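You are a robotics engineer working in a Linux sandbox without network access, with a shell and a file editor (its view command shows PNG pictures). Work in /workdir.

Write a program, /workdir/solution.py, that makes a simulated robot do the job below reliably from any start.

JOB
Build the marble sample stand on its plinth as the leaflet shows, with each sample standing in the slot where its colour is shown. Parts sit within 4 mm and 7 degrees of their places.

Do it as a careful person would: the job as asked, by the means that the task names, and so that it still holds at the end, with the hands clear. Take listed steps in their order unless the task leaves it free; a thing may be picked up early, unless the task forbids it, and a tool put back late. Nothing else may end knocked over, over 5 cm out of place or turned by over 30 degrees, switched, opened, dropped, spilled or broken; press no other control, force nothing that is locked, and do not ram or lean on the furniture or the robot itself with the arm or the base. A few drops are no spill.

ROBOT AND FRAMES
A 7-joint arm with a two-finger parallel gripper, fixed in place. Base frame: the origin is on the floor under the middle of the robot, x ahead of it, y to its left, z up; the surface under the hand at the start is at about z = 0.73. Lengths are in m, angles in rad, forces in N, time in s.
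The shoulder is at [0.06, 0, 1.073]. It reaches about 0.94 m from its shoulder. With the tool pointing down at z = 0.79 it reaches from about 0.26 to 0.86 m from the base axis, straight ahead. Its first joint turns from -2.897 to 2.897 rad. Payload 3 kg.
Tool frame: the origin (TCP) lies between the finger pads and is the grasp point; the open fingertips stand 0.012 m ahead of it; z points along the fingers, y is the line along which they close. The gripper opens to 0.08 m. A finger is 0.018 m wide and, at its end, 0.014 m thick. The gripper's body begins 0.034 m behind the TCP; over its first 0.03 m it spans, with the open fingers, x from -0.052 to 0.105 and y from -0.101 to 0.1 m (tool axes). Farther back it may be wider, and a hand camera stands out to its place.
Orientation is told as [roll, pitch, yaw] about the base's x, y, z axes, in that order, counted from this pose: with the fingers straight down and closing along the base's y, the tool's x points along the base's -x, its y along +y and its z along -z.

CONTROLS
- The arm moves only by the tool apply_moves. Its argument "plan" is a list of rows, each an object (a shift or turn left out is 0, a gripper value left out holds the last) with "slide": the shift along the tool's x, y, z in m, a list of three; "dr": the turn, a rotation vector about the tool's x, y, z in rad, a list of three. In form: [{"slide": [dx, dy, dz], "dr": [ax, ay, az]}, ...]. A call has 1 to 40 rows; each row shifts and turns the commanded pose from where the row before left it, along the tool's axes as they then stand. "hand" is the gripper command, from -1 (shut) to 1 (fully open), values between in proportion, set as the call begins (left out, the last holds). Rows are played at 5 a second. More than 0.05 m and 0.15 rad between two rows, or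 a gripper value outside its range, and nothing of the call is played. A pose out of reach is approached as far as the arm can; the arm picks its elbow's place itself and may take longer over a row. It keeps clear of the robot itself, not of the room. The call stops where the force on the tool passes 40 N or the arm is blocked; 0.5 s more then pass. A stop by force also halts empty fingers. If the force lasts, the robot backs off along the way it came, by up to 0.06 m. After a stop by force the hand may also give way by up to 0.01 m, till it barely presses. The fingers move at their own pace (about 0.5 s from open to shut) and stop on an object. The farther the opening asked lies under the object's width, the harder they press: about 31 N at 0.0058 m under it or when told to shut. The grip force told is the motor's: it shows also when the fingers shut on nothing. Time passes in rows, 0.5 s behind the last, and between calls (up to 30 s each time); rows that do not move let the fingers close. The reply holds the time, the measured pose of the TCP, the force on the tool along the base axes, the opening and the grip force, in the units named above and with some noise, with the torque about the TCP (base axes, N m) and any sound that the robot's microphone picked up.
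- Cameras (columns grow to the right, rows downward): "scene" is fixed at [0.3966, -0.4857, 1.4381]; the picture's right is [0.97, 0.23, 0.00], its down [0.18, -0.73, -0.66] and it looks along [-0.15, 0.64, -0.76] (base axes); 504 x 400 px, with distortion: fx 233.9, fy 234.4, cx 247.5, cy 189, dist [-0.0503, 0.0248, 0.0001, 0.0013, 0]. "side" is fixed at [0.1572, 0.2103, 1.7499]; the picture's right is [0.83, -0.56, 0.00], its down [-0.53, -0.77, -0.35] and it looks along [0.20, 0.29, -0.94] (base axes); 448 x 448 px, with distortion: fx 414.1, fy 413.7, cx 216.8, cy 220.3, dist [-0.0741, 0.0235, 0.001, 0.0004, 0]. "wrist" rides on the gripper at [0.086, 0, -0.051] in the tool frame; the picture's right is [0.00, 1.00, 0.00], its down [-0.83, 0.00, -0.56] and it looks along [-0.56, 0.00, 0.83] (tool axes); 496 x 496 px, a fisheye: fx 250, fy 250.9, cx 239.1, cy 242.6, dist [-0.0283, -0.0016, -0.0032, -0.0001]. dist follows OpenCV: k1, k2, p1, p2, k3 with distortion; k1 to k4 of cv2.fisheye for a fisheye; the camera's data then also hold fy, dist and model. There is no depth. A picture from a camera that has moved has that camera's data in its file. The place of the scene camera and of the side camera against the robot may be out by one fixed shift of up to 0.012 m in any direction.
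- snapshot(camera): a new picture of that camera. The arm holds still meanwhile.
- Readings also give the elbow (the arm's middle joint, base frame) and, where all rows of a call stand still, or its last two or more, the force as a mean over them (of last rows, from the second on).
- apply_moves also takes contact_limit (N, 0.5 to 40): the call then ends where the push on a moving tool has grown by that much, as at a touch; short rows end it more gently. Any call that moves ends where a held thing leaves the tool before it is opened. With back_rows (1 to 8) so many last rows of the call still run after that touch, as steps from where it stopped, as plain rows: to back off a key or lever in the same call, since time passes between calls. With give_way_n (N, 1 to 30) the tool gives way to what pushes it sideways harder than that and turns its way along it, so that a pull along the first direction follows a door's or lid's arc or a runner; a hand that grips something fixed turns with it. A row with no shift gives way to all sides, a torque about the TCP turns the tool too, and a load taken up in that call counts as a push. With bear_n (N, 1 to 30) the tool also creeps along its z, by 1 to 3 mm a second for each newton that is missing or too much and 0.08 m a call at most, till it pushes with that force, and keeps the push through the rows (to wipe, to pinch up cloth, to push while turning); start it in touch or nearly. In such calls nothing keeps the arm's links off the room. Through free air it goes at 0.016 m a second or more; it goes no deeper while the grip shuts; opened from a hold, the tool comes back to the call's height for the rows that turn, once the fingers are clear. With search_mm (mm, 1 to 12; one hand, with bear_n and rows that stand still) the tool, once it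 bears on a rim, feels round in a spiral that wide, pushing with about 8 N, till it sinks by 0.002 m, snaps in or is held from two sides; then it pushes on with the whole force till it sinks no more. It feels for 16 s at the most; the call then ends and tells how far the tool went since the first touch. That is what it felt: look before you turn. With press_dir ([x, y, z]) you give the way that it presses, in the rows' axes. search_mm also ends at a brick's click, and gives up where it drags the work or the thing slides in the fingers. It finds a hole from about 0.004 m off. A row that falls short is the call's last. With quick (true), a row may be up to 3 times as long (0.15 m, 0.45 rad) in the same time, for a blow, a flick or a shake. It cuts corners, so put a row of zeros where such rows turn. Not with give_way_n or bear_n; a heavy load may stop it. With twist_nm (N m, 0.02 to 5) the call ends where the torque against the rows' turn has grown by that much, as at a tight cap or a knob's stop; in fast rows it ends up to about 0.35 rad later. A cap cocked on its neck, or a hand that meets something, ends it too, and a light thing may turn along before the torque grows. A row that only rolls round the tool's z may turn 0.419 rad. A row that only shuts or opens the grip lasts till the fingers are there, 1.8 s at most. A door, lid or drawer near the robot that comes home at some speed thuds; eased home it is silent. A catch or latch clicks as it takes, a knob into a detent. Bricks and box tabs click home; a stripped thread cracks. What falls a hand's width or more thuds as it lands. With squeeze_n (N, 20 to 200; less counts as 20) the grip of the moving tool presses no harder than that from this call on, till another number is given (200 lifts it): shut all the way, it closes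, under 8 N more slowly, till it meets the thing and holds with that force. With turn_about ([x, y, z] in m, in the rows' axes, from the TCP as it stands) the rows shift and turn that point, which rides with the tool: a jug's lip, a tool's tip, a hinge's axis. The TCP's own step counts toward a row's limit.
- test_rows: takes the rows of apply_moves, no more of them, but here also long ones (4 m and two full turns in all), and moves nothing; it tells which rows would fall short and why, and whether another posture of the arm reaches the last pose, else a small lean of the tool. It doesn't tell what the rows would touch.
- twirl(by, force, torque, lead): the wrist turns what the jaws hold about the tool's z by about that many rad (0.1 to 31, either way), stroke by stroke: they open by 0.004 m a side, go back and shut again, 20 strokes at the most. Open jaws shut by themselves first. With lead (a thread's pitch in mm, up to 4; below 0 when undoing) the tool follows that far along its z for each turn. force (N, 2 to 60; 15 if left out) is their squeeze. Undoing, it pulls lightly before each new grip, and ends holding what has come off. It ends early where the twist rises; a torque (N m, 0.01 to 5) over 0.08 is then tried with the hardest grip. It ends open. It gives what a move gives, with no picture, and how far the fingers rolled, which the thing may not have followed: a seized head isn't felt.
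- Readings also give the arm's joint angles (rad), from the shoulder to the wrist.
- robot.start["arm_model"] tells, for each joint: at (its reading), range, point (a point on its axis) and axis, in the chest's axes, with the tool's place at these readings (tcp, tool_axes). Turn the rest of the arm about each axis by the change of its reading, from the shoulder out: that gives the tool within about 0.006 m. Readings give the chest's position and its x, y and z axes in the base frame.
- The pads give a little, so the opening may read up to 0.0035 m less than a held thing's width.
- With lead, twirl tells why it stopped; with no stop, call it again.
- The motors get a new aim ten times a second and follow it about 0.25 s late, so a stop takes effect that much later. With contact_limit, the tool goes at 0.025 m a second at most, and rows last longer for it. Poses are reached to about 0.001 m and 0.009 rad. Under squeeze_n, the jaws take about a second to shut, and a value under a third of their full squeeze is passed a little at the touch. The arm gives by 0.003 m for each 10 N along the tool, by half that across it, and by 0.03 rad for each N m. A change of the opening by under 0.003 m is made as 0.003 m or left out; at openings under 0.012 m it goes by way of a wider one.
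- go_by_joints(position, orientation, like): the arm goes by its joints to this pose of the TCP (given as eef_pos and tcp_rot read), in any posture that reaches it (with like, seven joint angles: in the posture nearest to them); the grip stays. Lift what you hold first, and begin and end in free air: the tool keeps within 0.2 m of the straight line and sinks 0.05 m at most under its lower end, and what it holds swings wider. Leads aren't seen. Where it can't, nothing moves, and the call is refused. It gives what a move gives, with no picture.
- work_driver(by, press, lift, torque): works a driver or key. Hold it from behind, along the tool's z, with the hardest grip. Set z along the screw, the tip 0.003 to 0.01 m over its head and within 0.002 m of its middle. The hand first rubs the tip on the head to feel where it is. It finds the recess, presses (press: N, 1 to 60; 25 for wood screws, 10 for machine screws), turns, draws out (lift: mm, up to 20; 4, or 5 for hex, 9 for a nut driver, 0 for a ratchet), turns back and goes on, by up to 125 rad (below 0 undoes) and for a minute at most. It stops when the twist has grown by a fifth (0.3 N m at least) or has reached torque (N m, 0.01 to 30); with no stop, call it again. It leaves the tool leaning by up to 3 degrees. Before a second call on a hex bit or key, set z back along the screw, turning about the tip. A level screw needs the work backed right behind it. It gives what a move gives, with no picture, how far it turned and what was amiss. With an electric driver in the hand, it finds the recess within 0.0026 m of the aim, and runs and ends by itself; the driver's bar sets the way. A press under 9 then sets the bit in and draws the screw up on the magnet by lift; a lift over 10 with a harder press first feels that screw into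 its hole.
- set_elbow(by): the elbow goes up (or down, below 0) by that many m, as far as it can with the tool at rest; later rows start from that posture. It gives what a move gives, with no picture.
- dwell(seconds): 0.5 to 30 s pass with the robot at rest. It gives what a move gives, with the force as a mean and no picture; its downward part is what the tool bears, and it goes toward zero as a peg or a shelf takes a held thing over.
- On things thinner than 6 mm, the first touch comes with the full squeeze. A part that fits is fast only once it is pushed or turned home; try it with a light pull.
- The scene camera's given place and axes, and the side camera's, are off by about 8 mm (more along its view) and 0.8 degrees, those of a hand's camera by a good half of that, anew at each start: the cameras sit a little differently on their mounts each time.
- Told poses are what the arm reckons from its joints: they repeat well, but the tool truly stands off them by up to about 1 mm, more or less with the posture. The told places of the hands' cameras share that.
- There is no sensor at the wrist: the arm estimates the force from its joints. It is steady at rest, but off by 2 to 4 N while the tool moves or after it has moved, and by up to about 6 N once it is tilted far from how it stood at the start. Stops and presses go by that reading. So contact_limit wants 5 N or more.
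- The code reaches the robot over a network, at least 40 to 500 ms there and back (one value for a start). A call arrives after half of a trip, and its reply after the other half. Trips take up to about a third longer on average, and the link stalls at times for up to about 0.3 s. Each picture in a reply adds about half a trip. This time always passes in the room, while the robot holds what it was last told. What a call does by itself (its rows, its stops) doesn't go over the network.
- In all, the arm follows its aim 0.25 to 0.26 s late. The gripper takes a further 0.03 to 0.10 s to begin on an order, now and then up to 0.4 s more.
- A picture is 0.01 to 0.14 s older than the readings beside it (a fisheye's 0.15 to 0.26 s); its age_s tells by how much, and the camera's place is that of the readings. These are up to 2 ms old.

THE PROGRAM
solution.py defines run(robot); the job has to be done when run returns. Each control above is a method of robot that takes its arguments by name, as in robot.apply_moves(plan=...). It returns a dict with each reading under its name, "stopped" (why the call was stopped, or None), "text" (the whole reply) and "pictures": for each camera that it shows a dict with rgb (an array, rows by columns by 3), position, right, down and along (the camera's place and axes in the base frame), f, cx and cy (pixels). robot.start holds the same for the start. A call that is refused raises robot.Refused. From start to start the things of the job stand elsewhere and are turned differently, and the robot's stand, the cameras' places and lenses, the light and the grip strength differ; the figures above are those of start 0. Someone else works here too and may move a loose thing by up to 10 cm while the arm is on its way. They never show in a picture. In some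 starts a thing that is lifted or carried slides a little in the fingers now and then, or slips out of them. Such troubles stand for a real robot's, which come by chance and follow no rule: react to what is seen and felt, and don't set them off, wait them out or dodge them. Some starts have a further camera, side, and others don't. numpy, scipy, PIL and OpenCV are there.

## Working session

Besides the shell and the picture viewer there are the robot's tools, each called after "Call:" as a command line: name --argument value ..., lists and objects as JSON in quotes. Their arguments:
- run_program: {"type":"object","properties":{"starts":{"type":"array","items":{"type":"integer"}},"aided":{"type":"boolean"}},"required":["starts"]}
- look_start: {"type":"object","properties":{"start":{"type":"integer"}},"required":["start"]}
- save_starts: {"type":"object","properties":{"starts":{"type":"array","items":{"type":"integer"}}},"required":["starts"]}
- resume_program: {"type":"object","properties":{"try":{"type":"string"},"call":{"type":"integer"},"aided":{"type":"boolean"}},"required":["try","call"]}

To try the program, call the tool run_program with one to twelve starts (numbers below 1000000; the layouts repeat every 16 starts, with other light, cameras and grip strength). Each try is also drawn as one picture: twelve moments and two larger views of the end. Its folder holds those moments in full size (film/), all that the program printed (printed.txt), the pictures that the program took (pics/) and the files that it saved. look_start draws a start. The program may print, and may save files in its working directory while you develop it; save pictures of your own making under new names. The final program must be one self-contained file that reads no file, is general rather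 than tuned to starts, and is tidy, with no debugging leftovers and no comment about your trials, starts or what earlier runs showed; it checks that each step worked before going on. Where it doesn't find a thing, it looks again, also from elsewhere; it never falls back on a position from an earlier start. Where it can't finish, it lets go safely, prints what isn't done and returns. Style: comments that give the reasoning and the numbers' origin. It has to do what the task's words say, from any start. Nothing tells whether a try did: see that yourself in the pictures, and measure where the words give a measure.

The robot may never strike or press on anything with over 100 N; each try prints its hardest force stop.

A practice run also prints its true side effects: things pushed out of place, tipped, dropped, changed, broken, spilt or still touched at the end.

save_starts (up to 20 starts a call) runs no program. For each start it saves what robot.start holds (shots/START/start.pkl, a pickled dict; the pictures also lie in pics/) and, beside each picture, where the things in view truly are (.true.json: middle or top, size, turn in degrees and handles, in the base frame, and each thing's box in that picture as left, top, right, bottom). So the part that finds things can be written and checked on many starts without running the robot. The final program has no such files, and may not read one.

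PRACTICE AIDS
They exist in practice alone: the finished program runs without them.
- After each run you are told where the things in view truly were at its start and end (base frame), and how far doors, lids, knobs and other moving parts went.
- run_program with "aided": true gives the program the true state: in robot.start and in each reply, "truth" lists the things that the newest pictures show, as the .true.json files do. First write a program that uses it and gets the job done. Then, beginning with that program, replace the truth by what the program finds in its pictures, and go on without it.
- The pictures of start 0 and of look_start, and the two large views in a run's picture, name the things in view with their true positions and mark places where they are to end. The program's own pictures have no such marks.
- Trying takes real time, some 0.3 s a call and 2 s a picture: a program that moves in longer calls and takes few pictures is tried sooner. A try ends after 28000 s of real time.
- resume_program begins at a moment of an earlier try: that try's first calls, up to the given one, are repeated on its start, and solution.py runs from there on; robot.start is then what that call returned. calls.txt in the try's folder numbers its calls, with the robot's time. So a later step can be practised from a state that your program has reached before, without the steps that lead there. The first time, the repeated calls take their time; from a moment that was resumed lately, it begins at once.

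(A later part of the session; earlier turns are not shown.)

```bash
cd /workdir && cat src/a_geom.py src/b_view.py
```

```text
from contextlib import suppress
from itertools import islice

import numpy as np
import cv2
from scipy.optimize import least_squares, linear_sum_assignment
from scipy.spatial.transform import Rotation

# Poses are 4x4 matrices in metres; figures of the parts are written in millimetres.
MM = 1e-3
DEG = np.pi / 180
X, Y, Z = np.eye(3)
HERE = np.eye(4)


class Trouble(Exception):
    """A step did not go as planned."""


def shift(x=0.0, y=0.0, z=0.0):
    pose = np.eye(4)
    pose[:3, 3] = x, y, z
    return pose


def turn(vector):
    pose = np.eye(4)
    pose[:3, :3] = Rotation.from_rotvec(vector).as_matrix()
    return pose


def step(six):
    """The pose made of a shift and a rotation vector."""
    return shift(*six[:3]) @ turn(six[3:])


def as_six(pose):
    return np.r_[pose[:3, 3], Rotation.from_matrix(pose[:3, :3]).as_rotvec()]


def inv(pose):
    out = np.eye(4)
    out[:3, :3] = pose[:3, :3].T
    out[:3, 3] = -pose[:3, :3].T @ pose[:3, 3]
    return out


def apply(pose, points):
    return points @ pose[:3, :3].T + pose[:3, 3]


def raised(pose, height):
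    return shift(z=height) @ pose


def level(pose):
    """The same pose with its z axis upright."""
    return shift(*pose[:3, 3]) @ turn(Z * heading(pose))


def wrap(angle):
    return (angle + np.pi) % (2 * np.pi) - np.pi


def heading(pose):
    return np.arctan2(pose[1, 0], pose[0, 0])


def spread(low, high, spacing):
    """The middles of equal pieces of an interval that are no longer than spacing."""
    n = max(1, int(np.ceil((high - low) / spacing)))
    return low + (np.arange(n) + 0.5) * (high - low) / n


def all_round(degrees, spacing):
    return np.arange(0, degrees, spacing) * DEG


def lattice(*axes):
    return np.stack(np.meshgrid(*axes, indexing="ij"), -1).reshape(-1, len(axes))


def skin(boxes, spacing):
    """Points all over the surfaces of boxes, corners and edges included."""
    out = []
    for box in boxes:
        points = lattice(*[np.linspace(a, b, int(np.ceil((b - a) / spacing)) + 1) for a, b in box])
        out.append(points[(np.isclose(points, box[:, 0]) | np.isclose(points, box[:, 1])).any(1)])
    return np.vstack(out)


def distance(boxes, points):
    """Signed distance of each point from the nearest of the boxes."""
    off = np.abs(points[:, None] - boxes.mean(2)) - 0.5 * (boxes[..., 1] - boxes[..., 0])
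    return (np.linalg.norm(np.maximum(off, 0), axis=2) + np.minimum(off.max(2), 0)).min(1)


def entry(boxes, eye, rays, margin=0.0):
    """At how many times its length each ray from the eye enters the boxes, grown by margin."""
    rays = np.where(np.abs(rays) < 1e-9, 1e-9, rays)[:, None]
    a, b = (boxes[..., 0] - margin - eye) / rays, (boxes[..., 1] + margin - eye) / rays
    enter, leave = np.minimum(a, b).max(2), np.maximum(a, b).min(2)
    return np.where((enter < leave) & (leave > 0), enter, np.inf).min(1)


def hidden(boxes, eye, points, margin):
    return entry(boxes, eye, points - eye, margin) < 1


def boxes_mm(rows):
    return np.array(rows, float).reshape(-1, 3, 2) * MM


class Shape:
    """Boxes (x0, x1, y0, y1, z0, z1 in mm) less cut-outs, with the edges that a picture shows."""

    def __init__(self, solids, cuts=(), piece=6 * MM, rounding=0.3 * MM):
        self.solids, self.cuts, self.rounding = boxes_mm(solids), boxes_mm(cuts), rounding
        self.bounds = np.c_[self.solids[..., 0].min(0), self.solids[..., 1].max(0)]
        self.centre = self.bounds.mean(1)
        self.skin = skin(self.solids, 6 * MM)
        self.core = skin(self.solids + np.array([2 * MM, -2 * MM]), 8 * MM)
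        planes = [np.unique(np.r_[self.solids, self.cuts][:, a].round(6)) for a in range(3)]
        cells = lattice(*[0.5 * (p[1:] + p[:-1]) for p in planes])
        full = distance(self.solids, cells) < 0
        if len(self.cuts):
            full &= distance(self.cuts, cells) > 0
        full = np.pad(full.reshape([len(p) - 1 for p in planes]), 1)
        # An outer edge runs where just one of the four cells round a grid line is solid. Short
        # edges get four pieces too: they alone tell where a part is along its length.
        pieces = []
        for a, b, c in ((0, 1, 2), (1, 2, 0), (2, 0, 1)):
            grid = full.transpose(a, b, c)
            for j, k in np.ndindex(len(planes[b]), len(planes[c])):
                four = grid[:, j:j + 2, k:k + 2].reshape(-1, 4)
                kind = np.where(four.sum(1) == 1, four.argmax(1), -1)
                ends = np.flatnonzero(np.diff(kind))
                for first, last in zip(ends[:-1], ends[1:]):
                    if kind[last] < 0:
                        continue
                    e = np.eye(3)
                    low, high = planes[a][first] + MM, planes[a][last] - MM
                    middles = spread(low, high, np.clip((high - low) / 3.9, MM, piece))
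                    for m in middles:
                        pieces.append((m * e[a] + planes[b][j] * e[b] + planes[c][k] * e[c],
                                       e[a] * (high - low) / len(middles),
                                       e[b] * (1 - 2 * (kind[last] // 2)),
                                       e[c] * (1 - 2 * (kind[last] % 2))))
        pieces = np.array(pieces)
        self.middle, self.run, self.faces = pieces[:, 0], pieces[:, 1], pieces[:, 2:]
        # The rim of a cut-out is told apart, since the dark side of it is known.
        self.rim = (distance(self.cuts, self.middle) < 1e-6 if len(self.cuts)
                    else np.zeros(len(pieces), bool))


def centred(x, y, half_x, half_y, z0, z1):
    return x - half_x, x + half_x, y - half_y, y + half_y, z0, z1


# The kit, as measured in close pictures. In each part's frame x runs to the right, y to the
# back and z up, as the part stands in the finished stand. Every joint has 1.5 mm of play.
PITCH = 62          # from one sample slot to the next
CHEEK_X, CHEEK_Y = 104, 20      # the plinth's long slots
FRONT_Y = -58       # the plinth's row of sample slots
CHEEK_DEPTH, SAMPLE_DEPTH = 16, 12      # of their slots
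SEATS = ((-32, 40), (14, 82))   # y and floor of the rail seats in a cheek, each 12 deep
FORK = (46, 156)    # y and floor of the fork in a cheek's post
RAIL_NOTCH, HEADER_NOTCH = 6, 12        # depth of the notches by which they straddle the cheeks

# Plinth, rail and the two holders have their origin in the middle of their top.
PLINTH = Shape([centred(0, 0, 125, 88, -22, 0)],
               [centred(s * CHEEK_X, CHEEK_Y, 6.75, 56.75, -CHEEK_DEPTH, 0) for s in (-1, 1)]
               + [centred(k * PITCH, FRONT_Y, 25.75, 6.75, -SAMPLE_DEPTH, 0) for k in (-1, 0, 1)])
RAIL = Shape([centred(0, 0, 120, 14, -24, 0)],
             [centred(k * PITCH, 0, 25.75, 6.75, -SAMPLE_DEPTH, 0) for k in (-1, 0, 1)]
             + [centred(s * CHEEK_X, 0, 6.75, 14, -24, RAIL_NOTCH - 24) for s in (-1, 1)])
RACK = Shape([centred(0, 0, 130, 105, -18, 0)], piece=10 * MM)
CHEEK_HOLDER = Shape([centred(0, 0, 60, 70, -24, 0)],
                     [centred(x, 0, 6.75, 56.75, -18, 0) for x in (-33, 33)], piece=8 * MM)
# Cheek, header and sample have theirs in the middle of their foot.
CHEEK = Shape([(-6, 6) + yz for yz in (
    (-56, 56, 0, 40), (-56, -46.75, 0, 52), (-17.25, 56, 0, 52), (-8.5, 56, 0, 82),
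    (-8.5, -0.75, 0, 94), (28.75, 56, 0, 94), (36, 56, 0, 156), (36, 42.25, 0, 174),
    (49.75, 56, 0, 174))])
HEADER = Shape([centred(0, 0, 120, 3, 0, 46)],
               [centred(s * CHEEK_X, 0, 6.75, 3, 0, HEADER_NOTCH) for s in (-1, 1)])
SAMPLE = Shape([centred(0, 0, 25, 6, 0, 50)], piece=4 * MM, rounding=1.2 * MM)
# The leaflet is an A3 sheet; its origin is the middle of its lower edge, and z runs up the sheet.
LEAFLET = Shape([(-210, 210, 0, 2, 0, 297)], piece=15 * MM)
LEAFLET_LEAN = 30 * DEG

# Where the parts stand in their holders as they are delivered.
CHEEKS_HELD = [shift(x * MM, 0, -18 * MM) for x in (-33, 33)]
SAMPLES_HELD = [shift(x * MM, y * MM, -12 * MM) for y in (-85, -30, 25) for x in (-82, 0, 82)]
HEADER_HELD = shift(0, 85 * MM, -12 * MM)

# The hand in the tool frame: the body in three tiers, a housing on one side, the camera's stalk
# and the camera on the other.
HAND_BODY = boxes_mm([(-19, 19, -102, 102, -55, -35), (-24, 24, -104, 104, -80, -55),
                      (-32, 32, -104, 104, -130, -80), (-53, -19, -15, 15, -90, -46),
                      (-48, 48, -48, 48, -230, -130)])
HAND_CAMERA = boxes_mm([(25, 80, -7, 7, -102, -68), (72, 104, -15, 15, -92, -49),
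                        (104, 117, -15, 15, -92, -58)])
DOWN = np.diag([-1.0, 1.0, -1.0, 1.0])      # the tool's axes at zero roll, pitch and yaw
# The wrist camera's nominal place in the tool frame (columns: right, down, along).
MOUNT = np.array([[0, -0.8265, -0.5629, 0.0862], [1, 0, 0, 0.0005],
                  [0, -0.5629, 0.8265, -0.0511], [0, 0, 0, 1]])


def fingers(opening):
    """The boxes of both fingers: the tip, the slanting shank in two steps, and the carriage."""
    w = opening / MM / 2
    one = [(-9, 9, w, w + 15, -9, 12), (-10, 10, w + 4, w + 21, -19, -9),
           (-11, 11, w + 6, w + 27, -26, -19), (-11, 11, w + 4, w + 27, -37, -26)]
    return boxes_mm(one + [(a, b, -d, -c, e, f) for a, b, c, d, e, f in one])


class View:
    """One picture of the wrist camera, with the hand's pose and opening when it was taken."""

    def __init__(self, picture, opening, mount_error, mount=MOUNT):
        told = np.eye(4)
        u, _, vt = np.linalg.svd(np.c_[picture["right"], picture["down"], picture["along"]])
        told[:3, :3], told[:3, 3] = u @ vt, picture["position"]
        self.told, self.hand_boxes = told, np.r_[HAND_BODY[:3], fingers(opening)]
        self.hand = told @ inv(mount)
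        self.camera = told @ mount_error
        self.focal = np.array([picture["f"], picture.get("fy", picture["f"])])
        self.centre = np.array([picture["cx"], picture["cy"]])
        self.dist = np.asarray(picture["dist"], float)
        self.rgb = np.asarray(picture["rgb"], np.float32)
        # The lens blurs light, not pixel values, so edges lie true only with the gamma undone.
        self.light = (self.rgb / 255) ** 2.2

    def bent(self, angle):
        """OpenCV's fisheye model: how many focal lengths off the centre a ray's picture lies."""
        a2, k = angle * angle, self.dist
        return angle * (1 + a2 * (k[0] + a2 * (k[1] + a2 * (k[2] + a2 * k[3]))))

    def pixels(self, points):
        local = apply(inv(self.camera), points)
        radius = np.hypot(local[..., 0], local[..., 1]) + 1e-12
        bent = self.bent(np.minimum(np.arctan2(radius, local[..., 2]), 1.5))
        return local[..., :2] * (bent / radius)[..., None] * self.focal + self.centre

    def rays(self, pixels):
        """The directions in which pixels look."""
        flat, angles = (pixels - self.centre) / self.focal, np.linspace(0, 1.3, 200)
        radius = np.linalg.norm(flat, axis=1) + 1e-12
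        angle = np.interp(radius, self.bent(angles), angles)
        return np.c_[flat * (np.sin(angle) / radius)[:, None], np.cos(angle)] @ self.camera[:3, :3].T

    def inside(self, pixels, border=6):
        """Whether pixels lie in the picture and in the lens's circle (1.02 focal lengths)."""
        size = np.array(self.rgb.shape[1::-1]) - 1
        return ((np.linalg.norm(pixels - self.centre, axis=-1) < 1.02 * self.focal[0] - border)
                & (pixels > border).all(-1) & (pixels < size - border).all(-1))

    def open_to(self, points, things=(), margin=1.2 * MM):
        """Whether points can be seen past the hand and past things, given as (shape, pose)."""
        seen = self.inside(self.pixels(points))
        for boxes, pose in [(self.hand_boxes, self.hand)] + [(s.solids, p) for s, p in things]:
            if seen.any():
                back = inv(pose)
                eye = apply(back, self.camera[:3, 3])
                seen[seen] = ~hidden(boxes, eye, apply(back, points[seen]), margin)
        return seen


def sample_image(image, pixels, smooth=cv2.INTER_LINEAR):
    flat = pixels.reshape(-1, 2).astype(np.float32)
    count = len(flat)
    # remap wants a map of under 32767 rows and columns.
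    flat = np.pad(flat, ((0, 1024 - count % 1024), (0, 0))).reshape(-1, 1024, 2)
    out = cv2.remap(image, flat, None, smooth, borderMode=cv2.BORDER_REPLICATE)
    return out.reshape((-1,) + image.shape[2:])[:count].reshape(pixels.shape[:-1] + image.shape[2:])
```

```bash
cd /workdir && cat src/c_fit.py src/d_find.py
```

```text
TINT = 0.3      # how far shade and reflected light change a thing's tint


def log_light(light):
    """Contrast is a ratio, so that it doesn't depend on the lamps; 0.006 stands for the grain."""
    return np.log(light.clip(0) + 0.006)


def tint_of(logs):
    return logs - logs.mean(-1, keepdims=True)


class Edges:
    """The edge pieces of posed shapes that a view should show, and the edges found beside each."""

    PEAKS = 6       # candidates kept for each piece

    def __init__(self, view, parts, others, reach, tint=None):
        eye, columns = view.camera[:3, 3], []
        for k, (shape, pose) in enumerate(parts):
            local_eye = apply(inv(pose), eye)
            toward = np.einsum("nfk,nk->nf", shape.faces, local_eye - shape.middle)
            facing = toward > 0
            keep = facing.any(1) & ~hidden(shape.solids, local_eye, shape.middle, -0.2 * MM)
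            keep[keep] = view.open_to(apply(pose, shape.middle[keep]),
                                      list(parts[:k]) + list(parts[k + 1:]) + list(others))
            # Across the rim of a slot in a top face, the slot's side is the darker one.
            out = shape.faces.sum(1)
            dark = (out - Z) * (shape.rim & (out[:, 2] > 0))[:, None]
            # Edges are rounded: an outline is where the ray grazes that, a crease is its middle.
            shares = np.where(facing.all(1, keepdims=True), 1, np.abs(toward[:, ::-1]))
            shares /= np.linalg.norm(shares, axis=1, keepdims=True)
            middle = shape.middle + shape.rounding * ((shares[..., None] * shape.faces).sum(1) - out)
            columns.append([apply(pose, middle[keep]), np.abs(shape.run[keep]).argmax(1)]
                           + [v[keep] @ pose[:3, :3].T for v in (shape.run, dark, out)])
        middle, way, run, dark, out = map(np.concatenate, zip(*columns))
        along = view.pixels(middle + run / 2) - view.pixels(middle - run / 2)
        length = np.linalg.norm(along, axis=1)
        keep = length > 0.5
        self.view, self.points, self.way = view, middle[keep], way[keep]
        self.weight = np.minimum(length[keep] / 6, 1)
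        self.pixels, along = view.pixels(self.points), along[keep]
        self.normal = np.c_[-along[:, 1], along[:, 0]] / length[keep, None]
        sides = [np.sign(((view.pixels(self.points + v[keep] * MM) - self.pixels)
                          * self.normal).sum(1)) for v in (dark, out)]
        self.find_peaks(along, *sides, reach, tint)

    def find_peaks(self, along, dark_side, out_side, reach, tint):
        offsets = np.arange(-np.ceil(reach) - 6, np.ceil(reach) + 6.01, 0.5)
        spots = (self.pixels[:, None, None] + offsets[:, None, None] * self.normal[:, None, None]
                 + spread(-0.5, 0.5, 0.25)[:, None] * along[:, None, None])
        light = sample_image(self.view.light, spots, cv2.INTER_CUBIC).mean(2)
        logs = log_light(light)

        def at(profile, px):
            return profile[:, 12 + int(2 * px):][:, :len(offsets) - 24]

        before, here, after = (np.linalg.norm(at(light, px + 1) - at(light, px - 1), axis=2)
                               for px in (-0.5, 0, 0.5))
        place = offsets[12:-12] + 0.25 * (before - after) / np.minimum(before - 2 * here + after, -1e-9)
        jump = at(logs, 1.5) - at(logs, -1.5)
        contrast = jump.mean(2) ** 2 + 4 * (tint_of(jump) ** 2).sum(2)
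        quality = (here > before) * (here >= after) * contrast / (contrast + 0.3 ** 2)
        quality *= jump.mean(2) * dark_side[:, None] <= 0
        quality *= self.view.inside(at(spots, 0)[:, :, 0], 3)
        if tint is not None:
            # An edge of the thing itself has its tint on the inner side, if need be past a gleam.
            inner = [np.where(out_side[:, None, None] > 0, at(logs, -px), at(logs, px))
                     for px in (3, 6)]
            quality /= 1 + (np.linalg.norm(tint_of(np.array(inner)) - tint, axis=3).min(0) / TINT) ** 4
        best = np.argsort(-quality, axis=1)[:, :self.PEAKS]
        self.quality = np.take_along_axis(quality, best, 1)
        self.place = np.where(self.quality > 0, np.take_along_axis(place, best, 1), 0)

    def offsets(self, move):
        """How far across itself each piece goes in the picture if the shapes move (px)."""
        return ((self.view.pixels(apply(move, self.points)) - self.pixels) * self.normal).sum(1)

    def slopes(self, frame):
        """The same for each of the six small shifts and turns of frame."""
        back = inv(frame)
        return np.stack([self.offsets(frame @ step(six) @ back) for six in 1e-5 * np.eye(6)], 1) / 1e-5


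def agreement(place, quality, offsets, width):
    """For each piece, how well its best candidate matches the offset, and where that one lies."""
    miss = place - offsets[:, None]
    match = quality / (1 + (miss / width) ** 2) ** 2
    best = match.argmax(1)[:, None]
    return np.take_along_axis(match, best, 1)[:, 0], np.take_along_axis(miss, best, 1)[:, 0]


def merit_of(found, sought):
    """The share of edges found. A rail that has moved along itself still shows all its long edges,
    so half of the merit goes by the weakest of a shape's three directions."""
    shares = [found[way] / sought[way] for way in range(3) if sought[way] >= 3.5]
    return (found.sum(0) / max(sought.sum(), 10) + np.min(shares or [0], 0)) / 2


class Fit:
    """Moves posed shapes, as one body, until their edges lie on those in the views.

    sigma says how far the body may be off, as shifts along and turns about the axes of frame.
    span gives the same as ranges (three of them at most) that are first tried out on a grid
    round start. The result is `move`, to be put before the poses, and `merit`, from 0 to 1.
    """

    NOISE = 0.6     # px for each piece: twice the scatter, as neighbouring pieces err alike

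    def __init__(self, views, parts, frame, sigma, others=(), span=None, start=(0,) * 6, tint=None):
        self.views, self.parts, self.others, self.frame = views, parts, others, frame
        self.sigma, self.tint = np.maximum(sigma, 1e-7), tint
        self.six = np.array(start, float)
        if span is not None:
            self.search(np.asarray(span, float))
        for widths in ((2.5, 1.8, 1.3), (1.0, 0.8, 0.8)):
            self.refine(widths)
        self.pose = self.move @ frame

    @property
    def move(self):
        return step(as_six(self.frame @ step(self.six) @ inv(self.frame)))

    def measure(self, reach):
        parts = [(shape, self.move @ pose) for shape, pose in self.parts]
        self.edges = [Edges(view, parts, self.others, reach, self.tint) for view in self.views]
        self.way = np.concatenate([edges.way for edges in self.edges])
        slopes = [edges.slopes(self.move @ self.frame) for edges in self.edges]
        return [np.concatenate(rows) for rows in (
            slopes, [e.place for e in self.edges], [e.quality for e in self.edges],
            [e.weight for e in self.edges])]

    def search(self, span):
        travel = np.abs(self.measure(1)[0]) * span
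        ways = [travel[self.way == way] for way in range(3) if (self.way == way).sum() >= 4]
        if not ways:
            return
        # The grid is as fine as 1.2 px for most pieces of each direction, but has 25 steps a side
        # at most.
        travel = np.max([np.percentile(way, 75, axis=0) for way in ways], 0)
        reach = min(max(np.percentile(way.sum(1), 75) for way in ways) + 2, 45)
        counts = np.minimum(np.ceil(travel / 1.2), 12).astype(int)
        grid = lattice(*[np.linspace(-s, s, 2 * n + 1) if n else [0] for s, n in zip(span, counts)])
        width = max(1.2, (travel / np.maximum(counts, 1)).max())
        slopes, place, quality, weight = self.measure(reach)
        bins = np.arange(-np.ceil(reach), np.ceil(reach) + 0.01, 0.5)
        table = (quality[:, None] / (1 + ((place[:, None] - bins[:, None]) / width) ** 2) ** 2).max(2)
        table[:, [0, -1]] = 0
        found = np.zeros((3, len(grid)))
        for row, slope, share, way in zip(table, slopes, weight, self.way):
            bin_of = np.rint((grid @ slope - bins[0]) * 2).astype(int).clip(0, len(bins) - 1)
            found[way] += share * row[bin_of]
        score = merit_of(found, np.bincount(self.way, weight, 3))
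        # Among equally good matches the one nearest to the guess wins.
        score *= 1 - 0.04 * ((grid / np.maximum(span, 1e-9)) ** 2).sum(1)
        self.six = as_six(step(self.six) @ step(grid[score.argmax()]))

    def refine(self, widths):
        slopes, place, quality, weight = self.measure(2 * widths[0] + 1)
        change, prior = np.zeros(6), np.diag(self.sigma ** -2.0)
        for width in np.repeat(widths, 2):
            match, miss = agreement(place, quality, slopes @ change, width)
            pull = slopes.T * (match * weight / self.NOISE ** 2)
            self.cover = np.linalg.inv(pull @ slopes + prior)
            change += self.cover @ (pull @ miss - prior @ (self.six + change))
        self.six = as_six(step(self.six) @ step(change))
        match = agreement(place, quality, slopes @ change, 1.5)[0]
        sought, found = np.bincount(self.way, weight, 3), np.bincount(self.way, match * weight, 3)
        self.count, self.support = sought.sum(), found.sum() / max(sought.sum(), 10)
        self.merit = merit_of(found, sought)


def loose(across, up, tilt, yaw):
    """A sigma or span in mm and degrees, for a frame whose z points up."""
    return np.array([across * MM, across * MM, up * MM, tilt * DEG, tilt * DEG, yaw * DEG])


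def best_fit(fits):
    return max(fits, key=lambda fit: fit.merit)


def tones(rgb):
    """Colour as red and blue against green, and lightness, all as logarithms."""
    logs = np.log(np.asarray(rgb, np.float32) + 8)
    return np.stack([logs[..., 0] - logs[..., 1], logs[..., 2] - logs[..., 1], logs.mean(-1)], -1)


def tones_at(view, points):
    """The tones of points against the table's in the same picture, which cancels the light."""
    return tones(sample_image(view.rgb, view.pixels(points))) - view.table


def table_tone(view, middle):
    """The commonest tone of the table within 0.3 m of a point on it."""
    offsets = lattice(spread(-0.3, 0.3, 0.012), spread(-0.3, 0.3, 0.012), [0.0])
    points = middle + offsets[np.linalg.norm(offsets, axis=1) < 0.3]
    points = points[view.open_to(points)]
    if len(points) < 50:
        return np.median(tones(view.rgb)[100:-100, 100:-100].reshape(-1, 3), 0)
    seen = tones(sample_image(view.rgb, view.pixels(points)))
    scaled = seen / (0.03, 0.03, 0.2)
    near = ((scaled[::4, None] - scaled) ** 2).sum(2) < 1
    return np.median(seen[near[near.sum(1).argmax()]], 0)


def like(tone, scatter):
    """A test of how well tones match one material, from 0 to 1."""
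    return lambda seen: 1 / (1 + ((((seen - tone) / scatter) ** 2).sum(-1) / 4) ** 2)


# The kit's materials. Shade changes lightness much and colour little, hence the scatters.
GREEN_STONE = like((-0.26, 0.13, -0.2), (0.04, 0.04, 0.3))
PALE_WOOD = like((0.10, -0.24, 0.05), (0.04, 0.06, 0.25))
DARK_WOOD = like((0.19, -0.16, -0.9), (0.07, 0.07, 0.3))
GREEN_PAINT = like((-0.32, 0.03, -0.6), (0.07, 0.06, 0.3))
PAPER = like((-0.07, 0.03, 0.5), (0.06, 0.07, 0.22))
BARE = like((0.0, -0.04, -0.25), (0.04, 0.07, 0.3))     # the table and the holders


def anything(seen):
    """The test for what has all colours: the leaflet's pictures."""
    return np.ones(seen.shape[:-1])


def candidates(views, middle, radius, probes, yaws, count):
    """The best poses on a level for a pattern of colours, as (score, pose), best first.

    Each probe is (points in the thing's frame, test, weight). The pattern is tried every 5 mm
    within radius of middle, whose height it keeps, and at each of the yaws.
    """
    cell = 5 * MM
    half = int(max(np.linalg.norm(p[:, :2], axis=1).max() for p, _, _ in probes) / cell) + 2
    n = int(radius / cell) + half
    axis = np.arange(-n, n + 1) * cell
    floor = middle + lattice(axis, axis, [0.0])
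    layers = []
    for points, test, weight in probes:
        for height in np.unique(points[:, 2]):
            spots = floor + height * Z
            total, sight = np.zeros(len(spots)), np.full(len(spots), 1e-6)
            for view in views:
                share = view.open_to(spots) / ((spots - view.camera[:3, 3]) ** 2).sum(1) ** 2
                total += share * test(tones_at(view, spots))
                sight += share
            layers.append(((total / sight).reshape(len(axis), -1).astype(np.float32),
                           points[points[:, 2] == height], weight / len(points)))
    best, best_yaw = np.full((len(axis),) * 2, -np.inf), np.zeros((len(axis),) * 2)
    for yaw in yaws:
        score = 0
        for image, points, weight in layers:
            kernel = np.zeros((2 * half + 1,) * 2, np.float32)
            at = np.rint(apply(turn(Z * yaw), points)[:, :2] / cell).astype(int) + half
            np.add.at(kernel, tuple(at.T), weight)
            score = score + cv2.filter2D(image, -1, kernel, borderType=cv2.BORDER_CONSTANT)
        best_yaw[score > best] = yaw
        best = np.maximum(best, score)
    best, best_yaw = best.ravel(), best_yaw.ravel()
    best[np.linalg.norm(floor - middle, axis=1) > radius] = -np.inf
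    found = []
    while len(found) < count and best.max() > 0.05:
        k = best.argmax()
        found.append((best[k], shift(*floor[k]) @ turn(Z * best_yaw[k])))
        best[np.linalg.norm(floor - floor[k], axis=1) < 0.03] = -np.inf
    return found


def patch(half_x, half_y, z):
    return lattice(spread(-half_x, half_x, 5), spread(-half_y, half_y, 5), [z]) * MM


def repeated(points, poses):
    return np.vstack([apply(pose, points) for pose in poses]).round(4)


def placed(body, pose):
    """A body, a list of (shape, pose in the body's frame), put at a pose."""
    return [(shape, pose @ inner) for shape, inner in body]


def pattern(body, test):
    """Probes for a body of one material: points inside it show that, and points round it don't."""
    points = np.vstack([apply(pose, shape.skin) for shape, pose in body])
    low, high = points.min(0), points.max(0)
    grid = lattice(*[spread(low[k] - 0.025, high[k] + 0.025, 5 * MM) for k in (0, 1)],
                   np.linspace(low[2], high[2], 5)[[1, 3]])
    away = np.min([distance(shape.solids, apply(inv(pose), grid)) for shape, pose in body], 0)
    return [(grid[away < 0], test, 1), (grid[(away > 12 * MM) & (away < 22 * MM)], test, -0.8)]


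def covered(seen):
    return 1 - BARE(seen)


# A full rack: nine spots that are not bare wood, with bare lanes between and round them.
LANES = [shift(x * MM, -30 * MM, -12 * MM) for x in (-121, -41, 41, 121)]
RACK_PATTERN = [(repeated(patch(20, 3, 47), SAMPLES_HELD), covered, 1),
                (repeated(patch(115, 2, 35), [HEADER_HELD]), covered, 0.3),
                (repeated(patch(5, 70, 35), LANES), covered, -1.3)]
# The leaflet's blank margins and the blank band under its upper pictures, with no paper in front.
SHEET = turn(-X * LEAFLET_LEAN)
LEAFLET_PATTERN = [
    (repeated(lattice(spread(-205, 205, 8), [0], [8, 152]) * MM, [SHEET]), PAPER, 0.6),
    (repeated(lattice([-203, 203], [0], [40, 80, 120]) * MM, [SHEET]), PAPER, 0.4),
    (repeated(lattice([-222, 222], [0], [8, 40]) * MM, [SHEET]), PAPER, -0.3),
    (patch(200, 5, 0) - 14 * MM * Y, PAPER, -0.7)]
FULL_RACK = [(RACK, HERE), (HEADER, HEADER_HELD)] + [(SAMPLE, pose) for pose in SAMPLES_HELD]
FULL_HOLDER = [(CHEEK_HOLDER, HERE)] + [(CHEEK, pose) for pose in CHEEKS_HELD]


def find(views, body, probes, middle, radius, yaws, others=(), count=5):
    """Looks for a body on a level, by colour and then by edges. Gives the fits, best first."""
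    fits = []
    for score, pose in candidates(views, middle, radius, probes, yaws, count):
        # Far views blur and near ones differ by the mount's error, so the two nearest are used.
        near = [v for v in views if v.open_to(apply(pose, patch(60, 60, 0))).mean() > 0.6]
        near = sorted(near, key=lambda v: np.linalg.norm(v.camera[:3, 3] - pose[:3, 3]))[:2]
        if near:
            # Colour tells least about a long thing's place along itself.
            fit = best_fit(Fit(near, placed(body, pose), pose, loose(30, 2, 0.01, 10), others,
                               loose(12, 0, 0, 7), (x * MM, 0, 0, 0, 0, 0)) for x in (0, -20, 20))
            fit.score = score
            fits.append(fit)
    return sorted(fits, key=lambda fit: -fit.merit - 0.3 * fit.score)


class Clues:
    """What each pixel of a view says of a lost part: up to 1 where it has the part's colour, and
    down to -1 where it has that of the known thing there."""

    def __init__(self, view, part, things, table):
        self.view, self.eye, size = view, view.camera[:3, 3], view.rgb.shape[:2]
        pixels = lattice(*map(np.arange, size))[:, ::-1]
        self.rays, seen = view.rays(pixels), (tones(view.rgb) - view.table).reshape(-1, 3)
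        depth, known = (table - self.eye[2]) / np.minimum(self.rays[:, 2], -1e-6), BARE(seen)
        for boxes, pose, looks in ([(view.hand_boxes, view.hand, anything)]
                                   + [(t.shape.solids, t.pose, t.looks) for t in things]):
            reached = entry(boxes, apply(inv(pose), self.eye), self.rays @ pose[:3, :3], MM)
            nearer = reached < depth
            depth[nearer], known[nearer] = reached[nearer], looks(seen[nearer])
        self.depth = (depth * view.inside(pixels)).reshape(size)
        own = part.looks(seen).reshape(size)
        # A stretch of its colour that is much larger than the part is the floor or the wall.
        wide = cv2.blur(own, (int(2.5 * np.ptp(part.shape.bounds, axis=1).max() / 0.33 * 250),) * 2)
        self.sign = (own - np.maximum(known.reshape(size), wide).clip(0.2)) * (self.depth > 0)
        self.blurred = {px: cv2.GaussianBlur(self.sign, (0, 0), px) for px in (4, 1.5)}

    def at(self, points, blur):
        column, row = np.rint(self.view.pixels(points)).astype(int).transpose(2, 0, 1)
        where = row.clip(0, len(self.sign) - 1), column.clip(0, len(self.sign[0]) - 1)
        seen = np.linalg.norm(points - self.eye, axis=2) < self.depth[where] + 2 * MM
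        return (self.blurred[blur][where] * seen).mean(1)

    def pointing(self, heights, random):
        """Points at the given heights, on the rays of pixels that speak for the part."""
        odds = self.sign.clip(1e-3).ravel().astype(float) ** 3
        rays = self.rays[random.choice(len(odds), len(heights), p=odds / odds.sum())]
        return self.eye + rays * ((heights - self.eye[2]) / np.minimum(rays[:, 2], -0.1))[:, None]


def hunt(clues, shape, rests, middle, radius):
    """Poses in which a part covers its colour in all views, as (score, pose), best first.

    Random guesses are made near each way of resting, on the table or on something up to 25 mm
    high. The best of them that differ are improved by ever smaller random steps.
    """
    random = np.random.default_rng(0)
    points = random.choice(shape.core, 120) - shape.centre

    def score(turns, places, blur):
        spots = points @ turns.transpose(0, 2, 1) + places[:, None]
        near = np.linalg.norm(places - middle, axis=1) < radius
        return np.mean([clue.at(spots, blur) for clue in clues], 0) * near

    def jolt(count, degrees):
        return Rotation.from_rotvec(random.normal(0, degrees * DEG, (count, 3))).as_matrix()

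    found, count = [], 1500 * len(clues)
    for rest in rests:
        yaws = Rotation.from_rotvec(Z * random.uniform(0, 2 * np.pi, (count, 1))).as_matrix()
        turns = yaws @ jolt(count, 6) @ rest[:3, :3]
        spots = (turns @ random.choice(points, count)[..., None])[..., 0]
        heights = (middle[2] + apply(rest, shape.centre)[2] + spots[:, 2]
                   + random.uniform(-25 * MM, 25 * MM, count).clip(0))
        places = np.vstack([clue.pointing(part, random) for clue, part in
                            zip(clues, np.split(heights, len(clues)))]) - spots
        scores = score(turns, places, 4)
        for _ in range(4):
            k = scores.argmax()
            best = turns[k], places[k]
            scores[(np.linalg.norm(places - places[k], axis=1) < 0.03)
                   & (np.abs(turns - turns[k]).max((1, 2)) < 0.7)] = -1
            for size in np.geomspace(6, 0.5, 24):
                new = (np.r_[[best[0]], jolt(40, size) @ best[0]],
                       np.r_[[best[1]], best[1] + random.normal(0, size * MM, (40, 3))])
                marks = score(*new, 4 if size > 2 else 1.5)
                best = new[0][marks.argmax()], new[1][marks.argmax()]
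            pose = shift(*best[1])
            pose[:3, :3] = best[0]
            found.append((marks.max(), pose @ shift(*-shape.centre)))
    return sorted(found, key=lambda pair: -pair[0])


def calibrate(views, plinth):
    """Finds how the camera really sits on the hand: then all views agree where the plinth is."""
    seen, sigma = [], loose(10, 10, 1.5, 3)
    for view in views:
        fit = Fit([view], [(PLINTH, plinth)], plinth, sigma, span=loose(12, 0, 0, 2))
        fit = Fit([view], [(PLINTH, fit.pose)], fit.pose, sigma)
        if fit.support > 0.6 and fit.count > 60:
            seen.append((view.told, inv(view.camera) @ fit.pose))
    if len(seen) < 4:
        raise Trouble("the plinth shows in too few pictures")

    def poses(x):
        return step(x[:6]), level(plinth) @ step(np.r_[x[6:9], 0, 0, x[9]])

    def misfit(x):
        # Told poses are good to about 0.5 mm and 0.2 degrees, and the mount to 5 mm and 0.5.
        error, where = poses(x)
        rows = [as_six(inv(where) @ told @ error @ local) / loose(0.5, 0.5, 0.25, 0.12)
                for told, local in seen]
        return np.r_[np.ravel(rows), x[:6] / loose(5, 5, 0.5, 0.5)]

    best = least_squares(misfit, np.zeros(10), x_scale=1e-3, loss="soft_l1")
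    note("calib", len(seen), six(poses(best.x)[0]), poses(best.x)[1][:3, 3] * 1000, np.sqrt(np.mean(best.fun ** 2)))
    return poses(best.x)


# Where the leaflet's picture of the finished stand shows the samples' faces (mm across and up the
# sheet): front, middle and back row, each from left to right.
SHOWN = [(-32, 43), (-7, 40), (18, 37), (-27, 67), (-2, 64), (23, 62), (-22, 90), (3, 88), (29, 85)]
SWATCH = lattice(spread(-6, 6, 2), [0], spread(-5, 5, 2)) * MM
SAMPLE_TOP = patch(21, 3, 50)


def colour_at(views, points, others=()):
    """The median tone of some points, from the nearest view that shows them."""
    for view in sorted(views, key=lambda v: np.linalg.norm(v.camera[:3, 3] - points[0])):
        seen = view.open_to(points, others)
        if seen.mean() > 0.7:
            return np.median(tones_at(view, points[seen]), 0)
    raise Trouble("a colour can't be seen")


def match_colours(shown, found):
    """Which of the found colours each shown one is, and by how much any swap would be worse."""
    # Print and stone are lit differently, so each set is counted from its own mean.
    shown, found = [(c - np.mean(c, 0)) * (1, 1, 0.6) for c in (shown, found)]
    cost = ((shown[:, None] - found) ** 2).sum(2)
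    order = linear_sum_assignment(cost)[1]
    cost = cost[:, order]
    swap = cost + cost.T - cost.diagonal() - cost.diagonal()[:, None]
    return order, swap[np.triu_indices(len(order), 1)].min()
```

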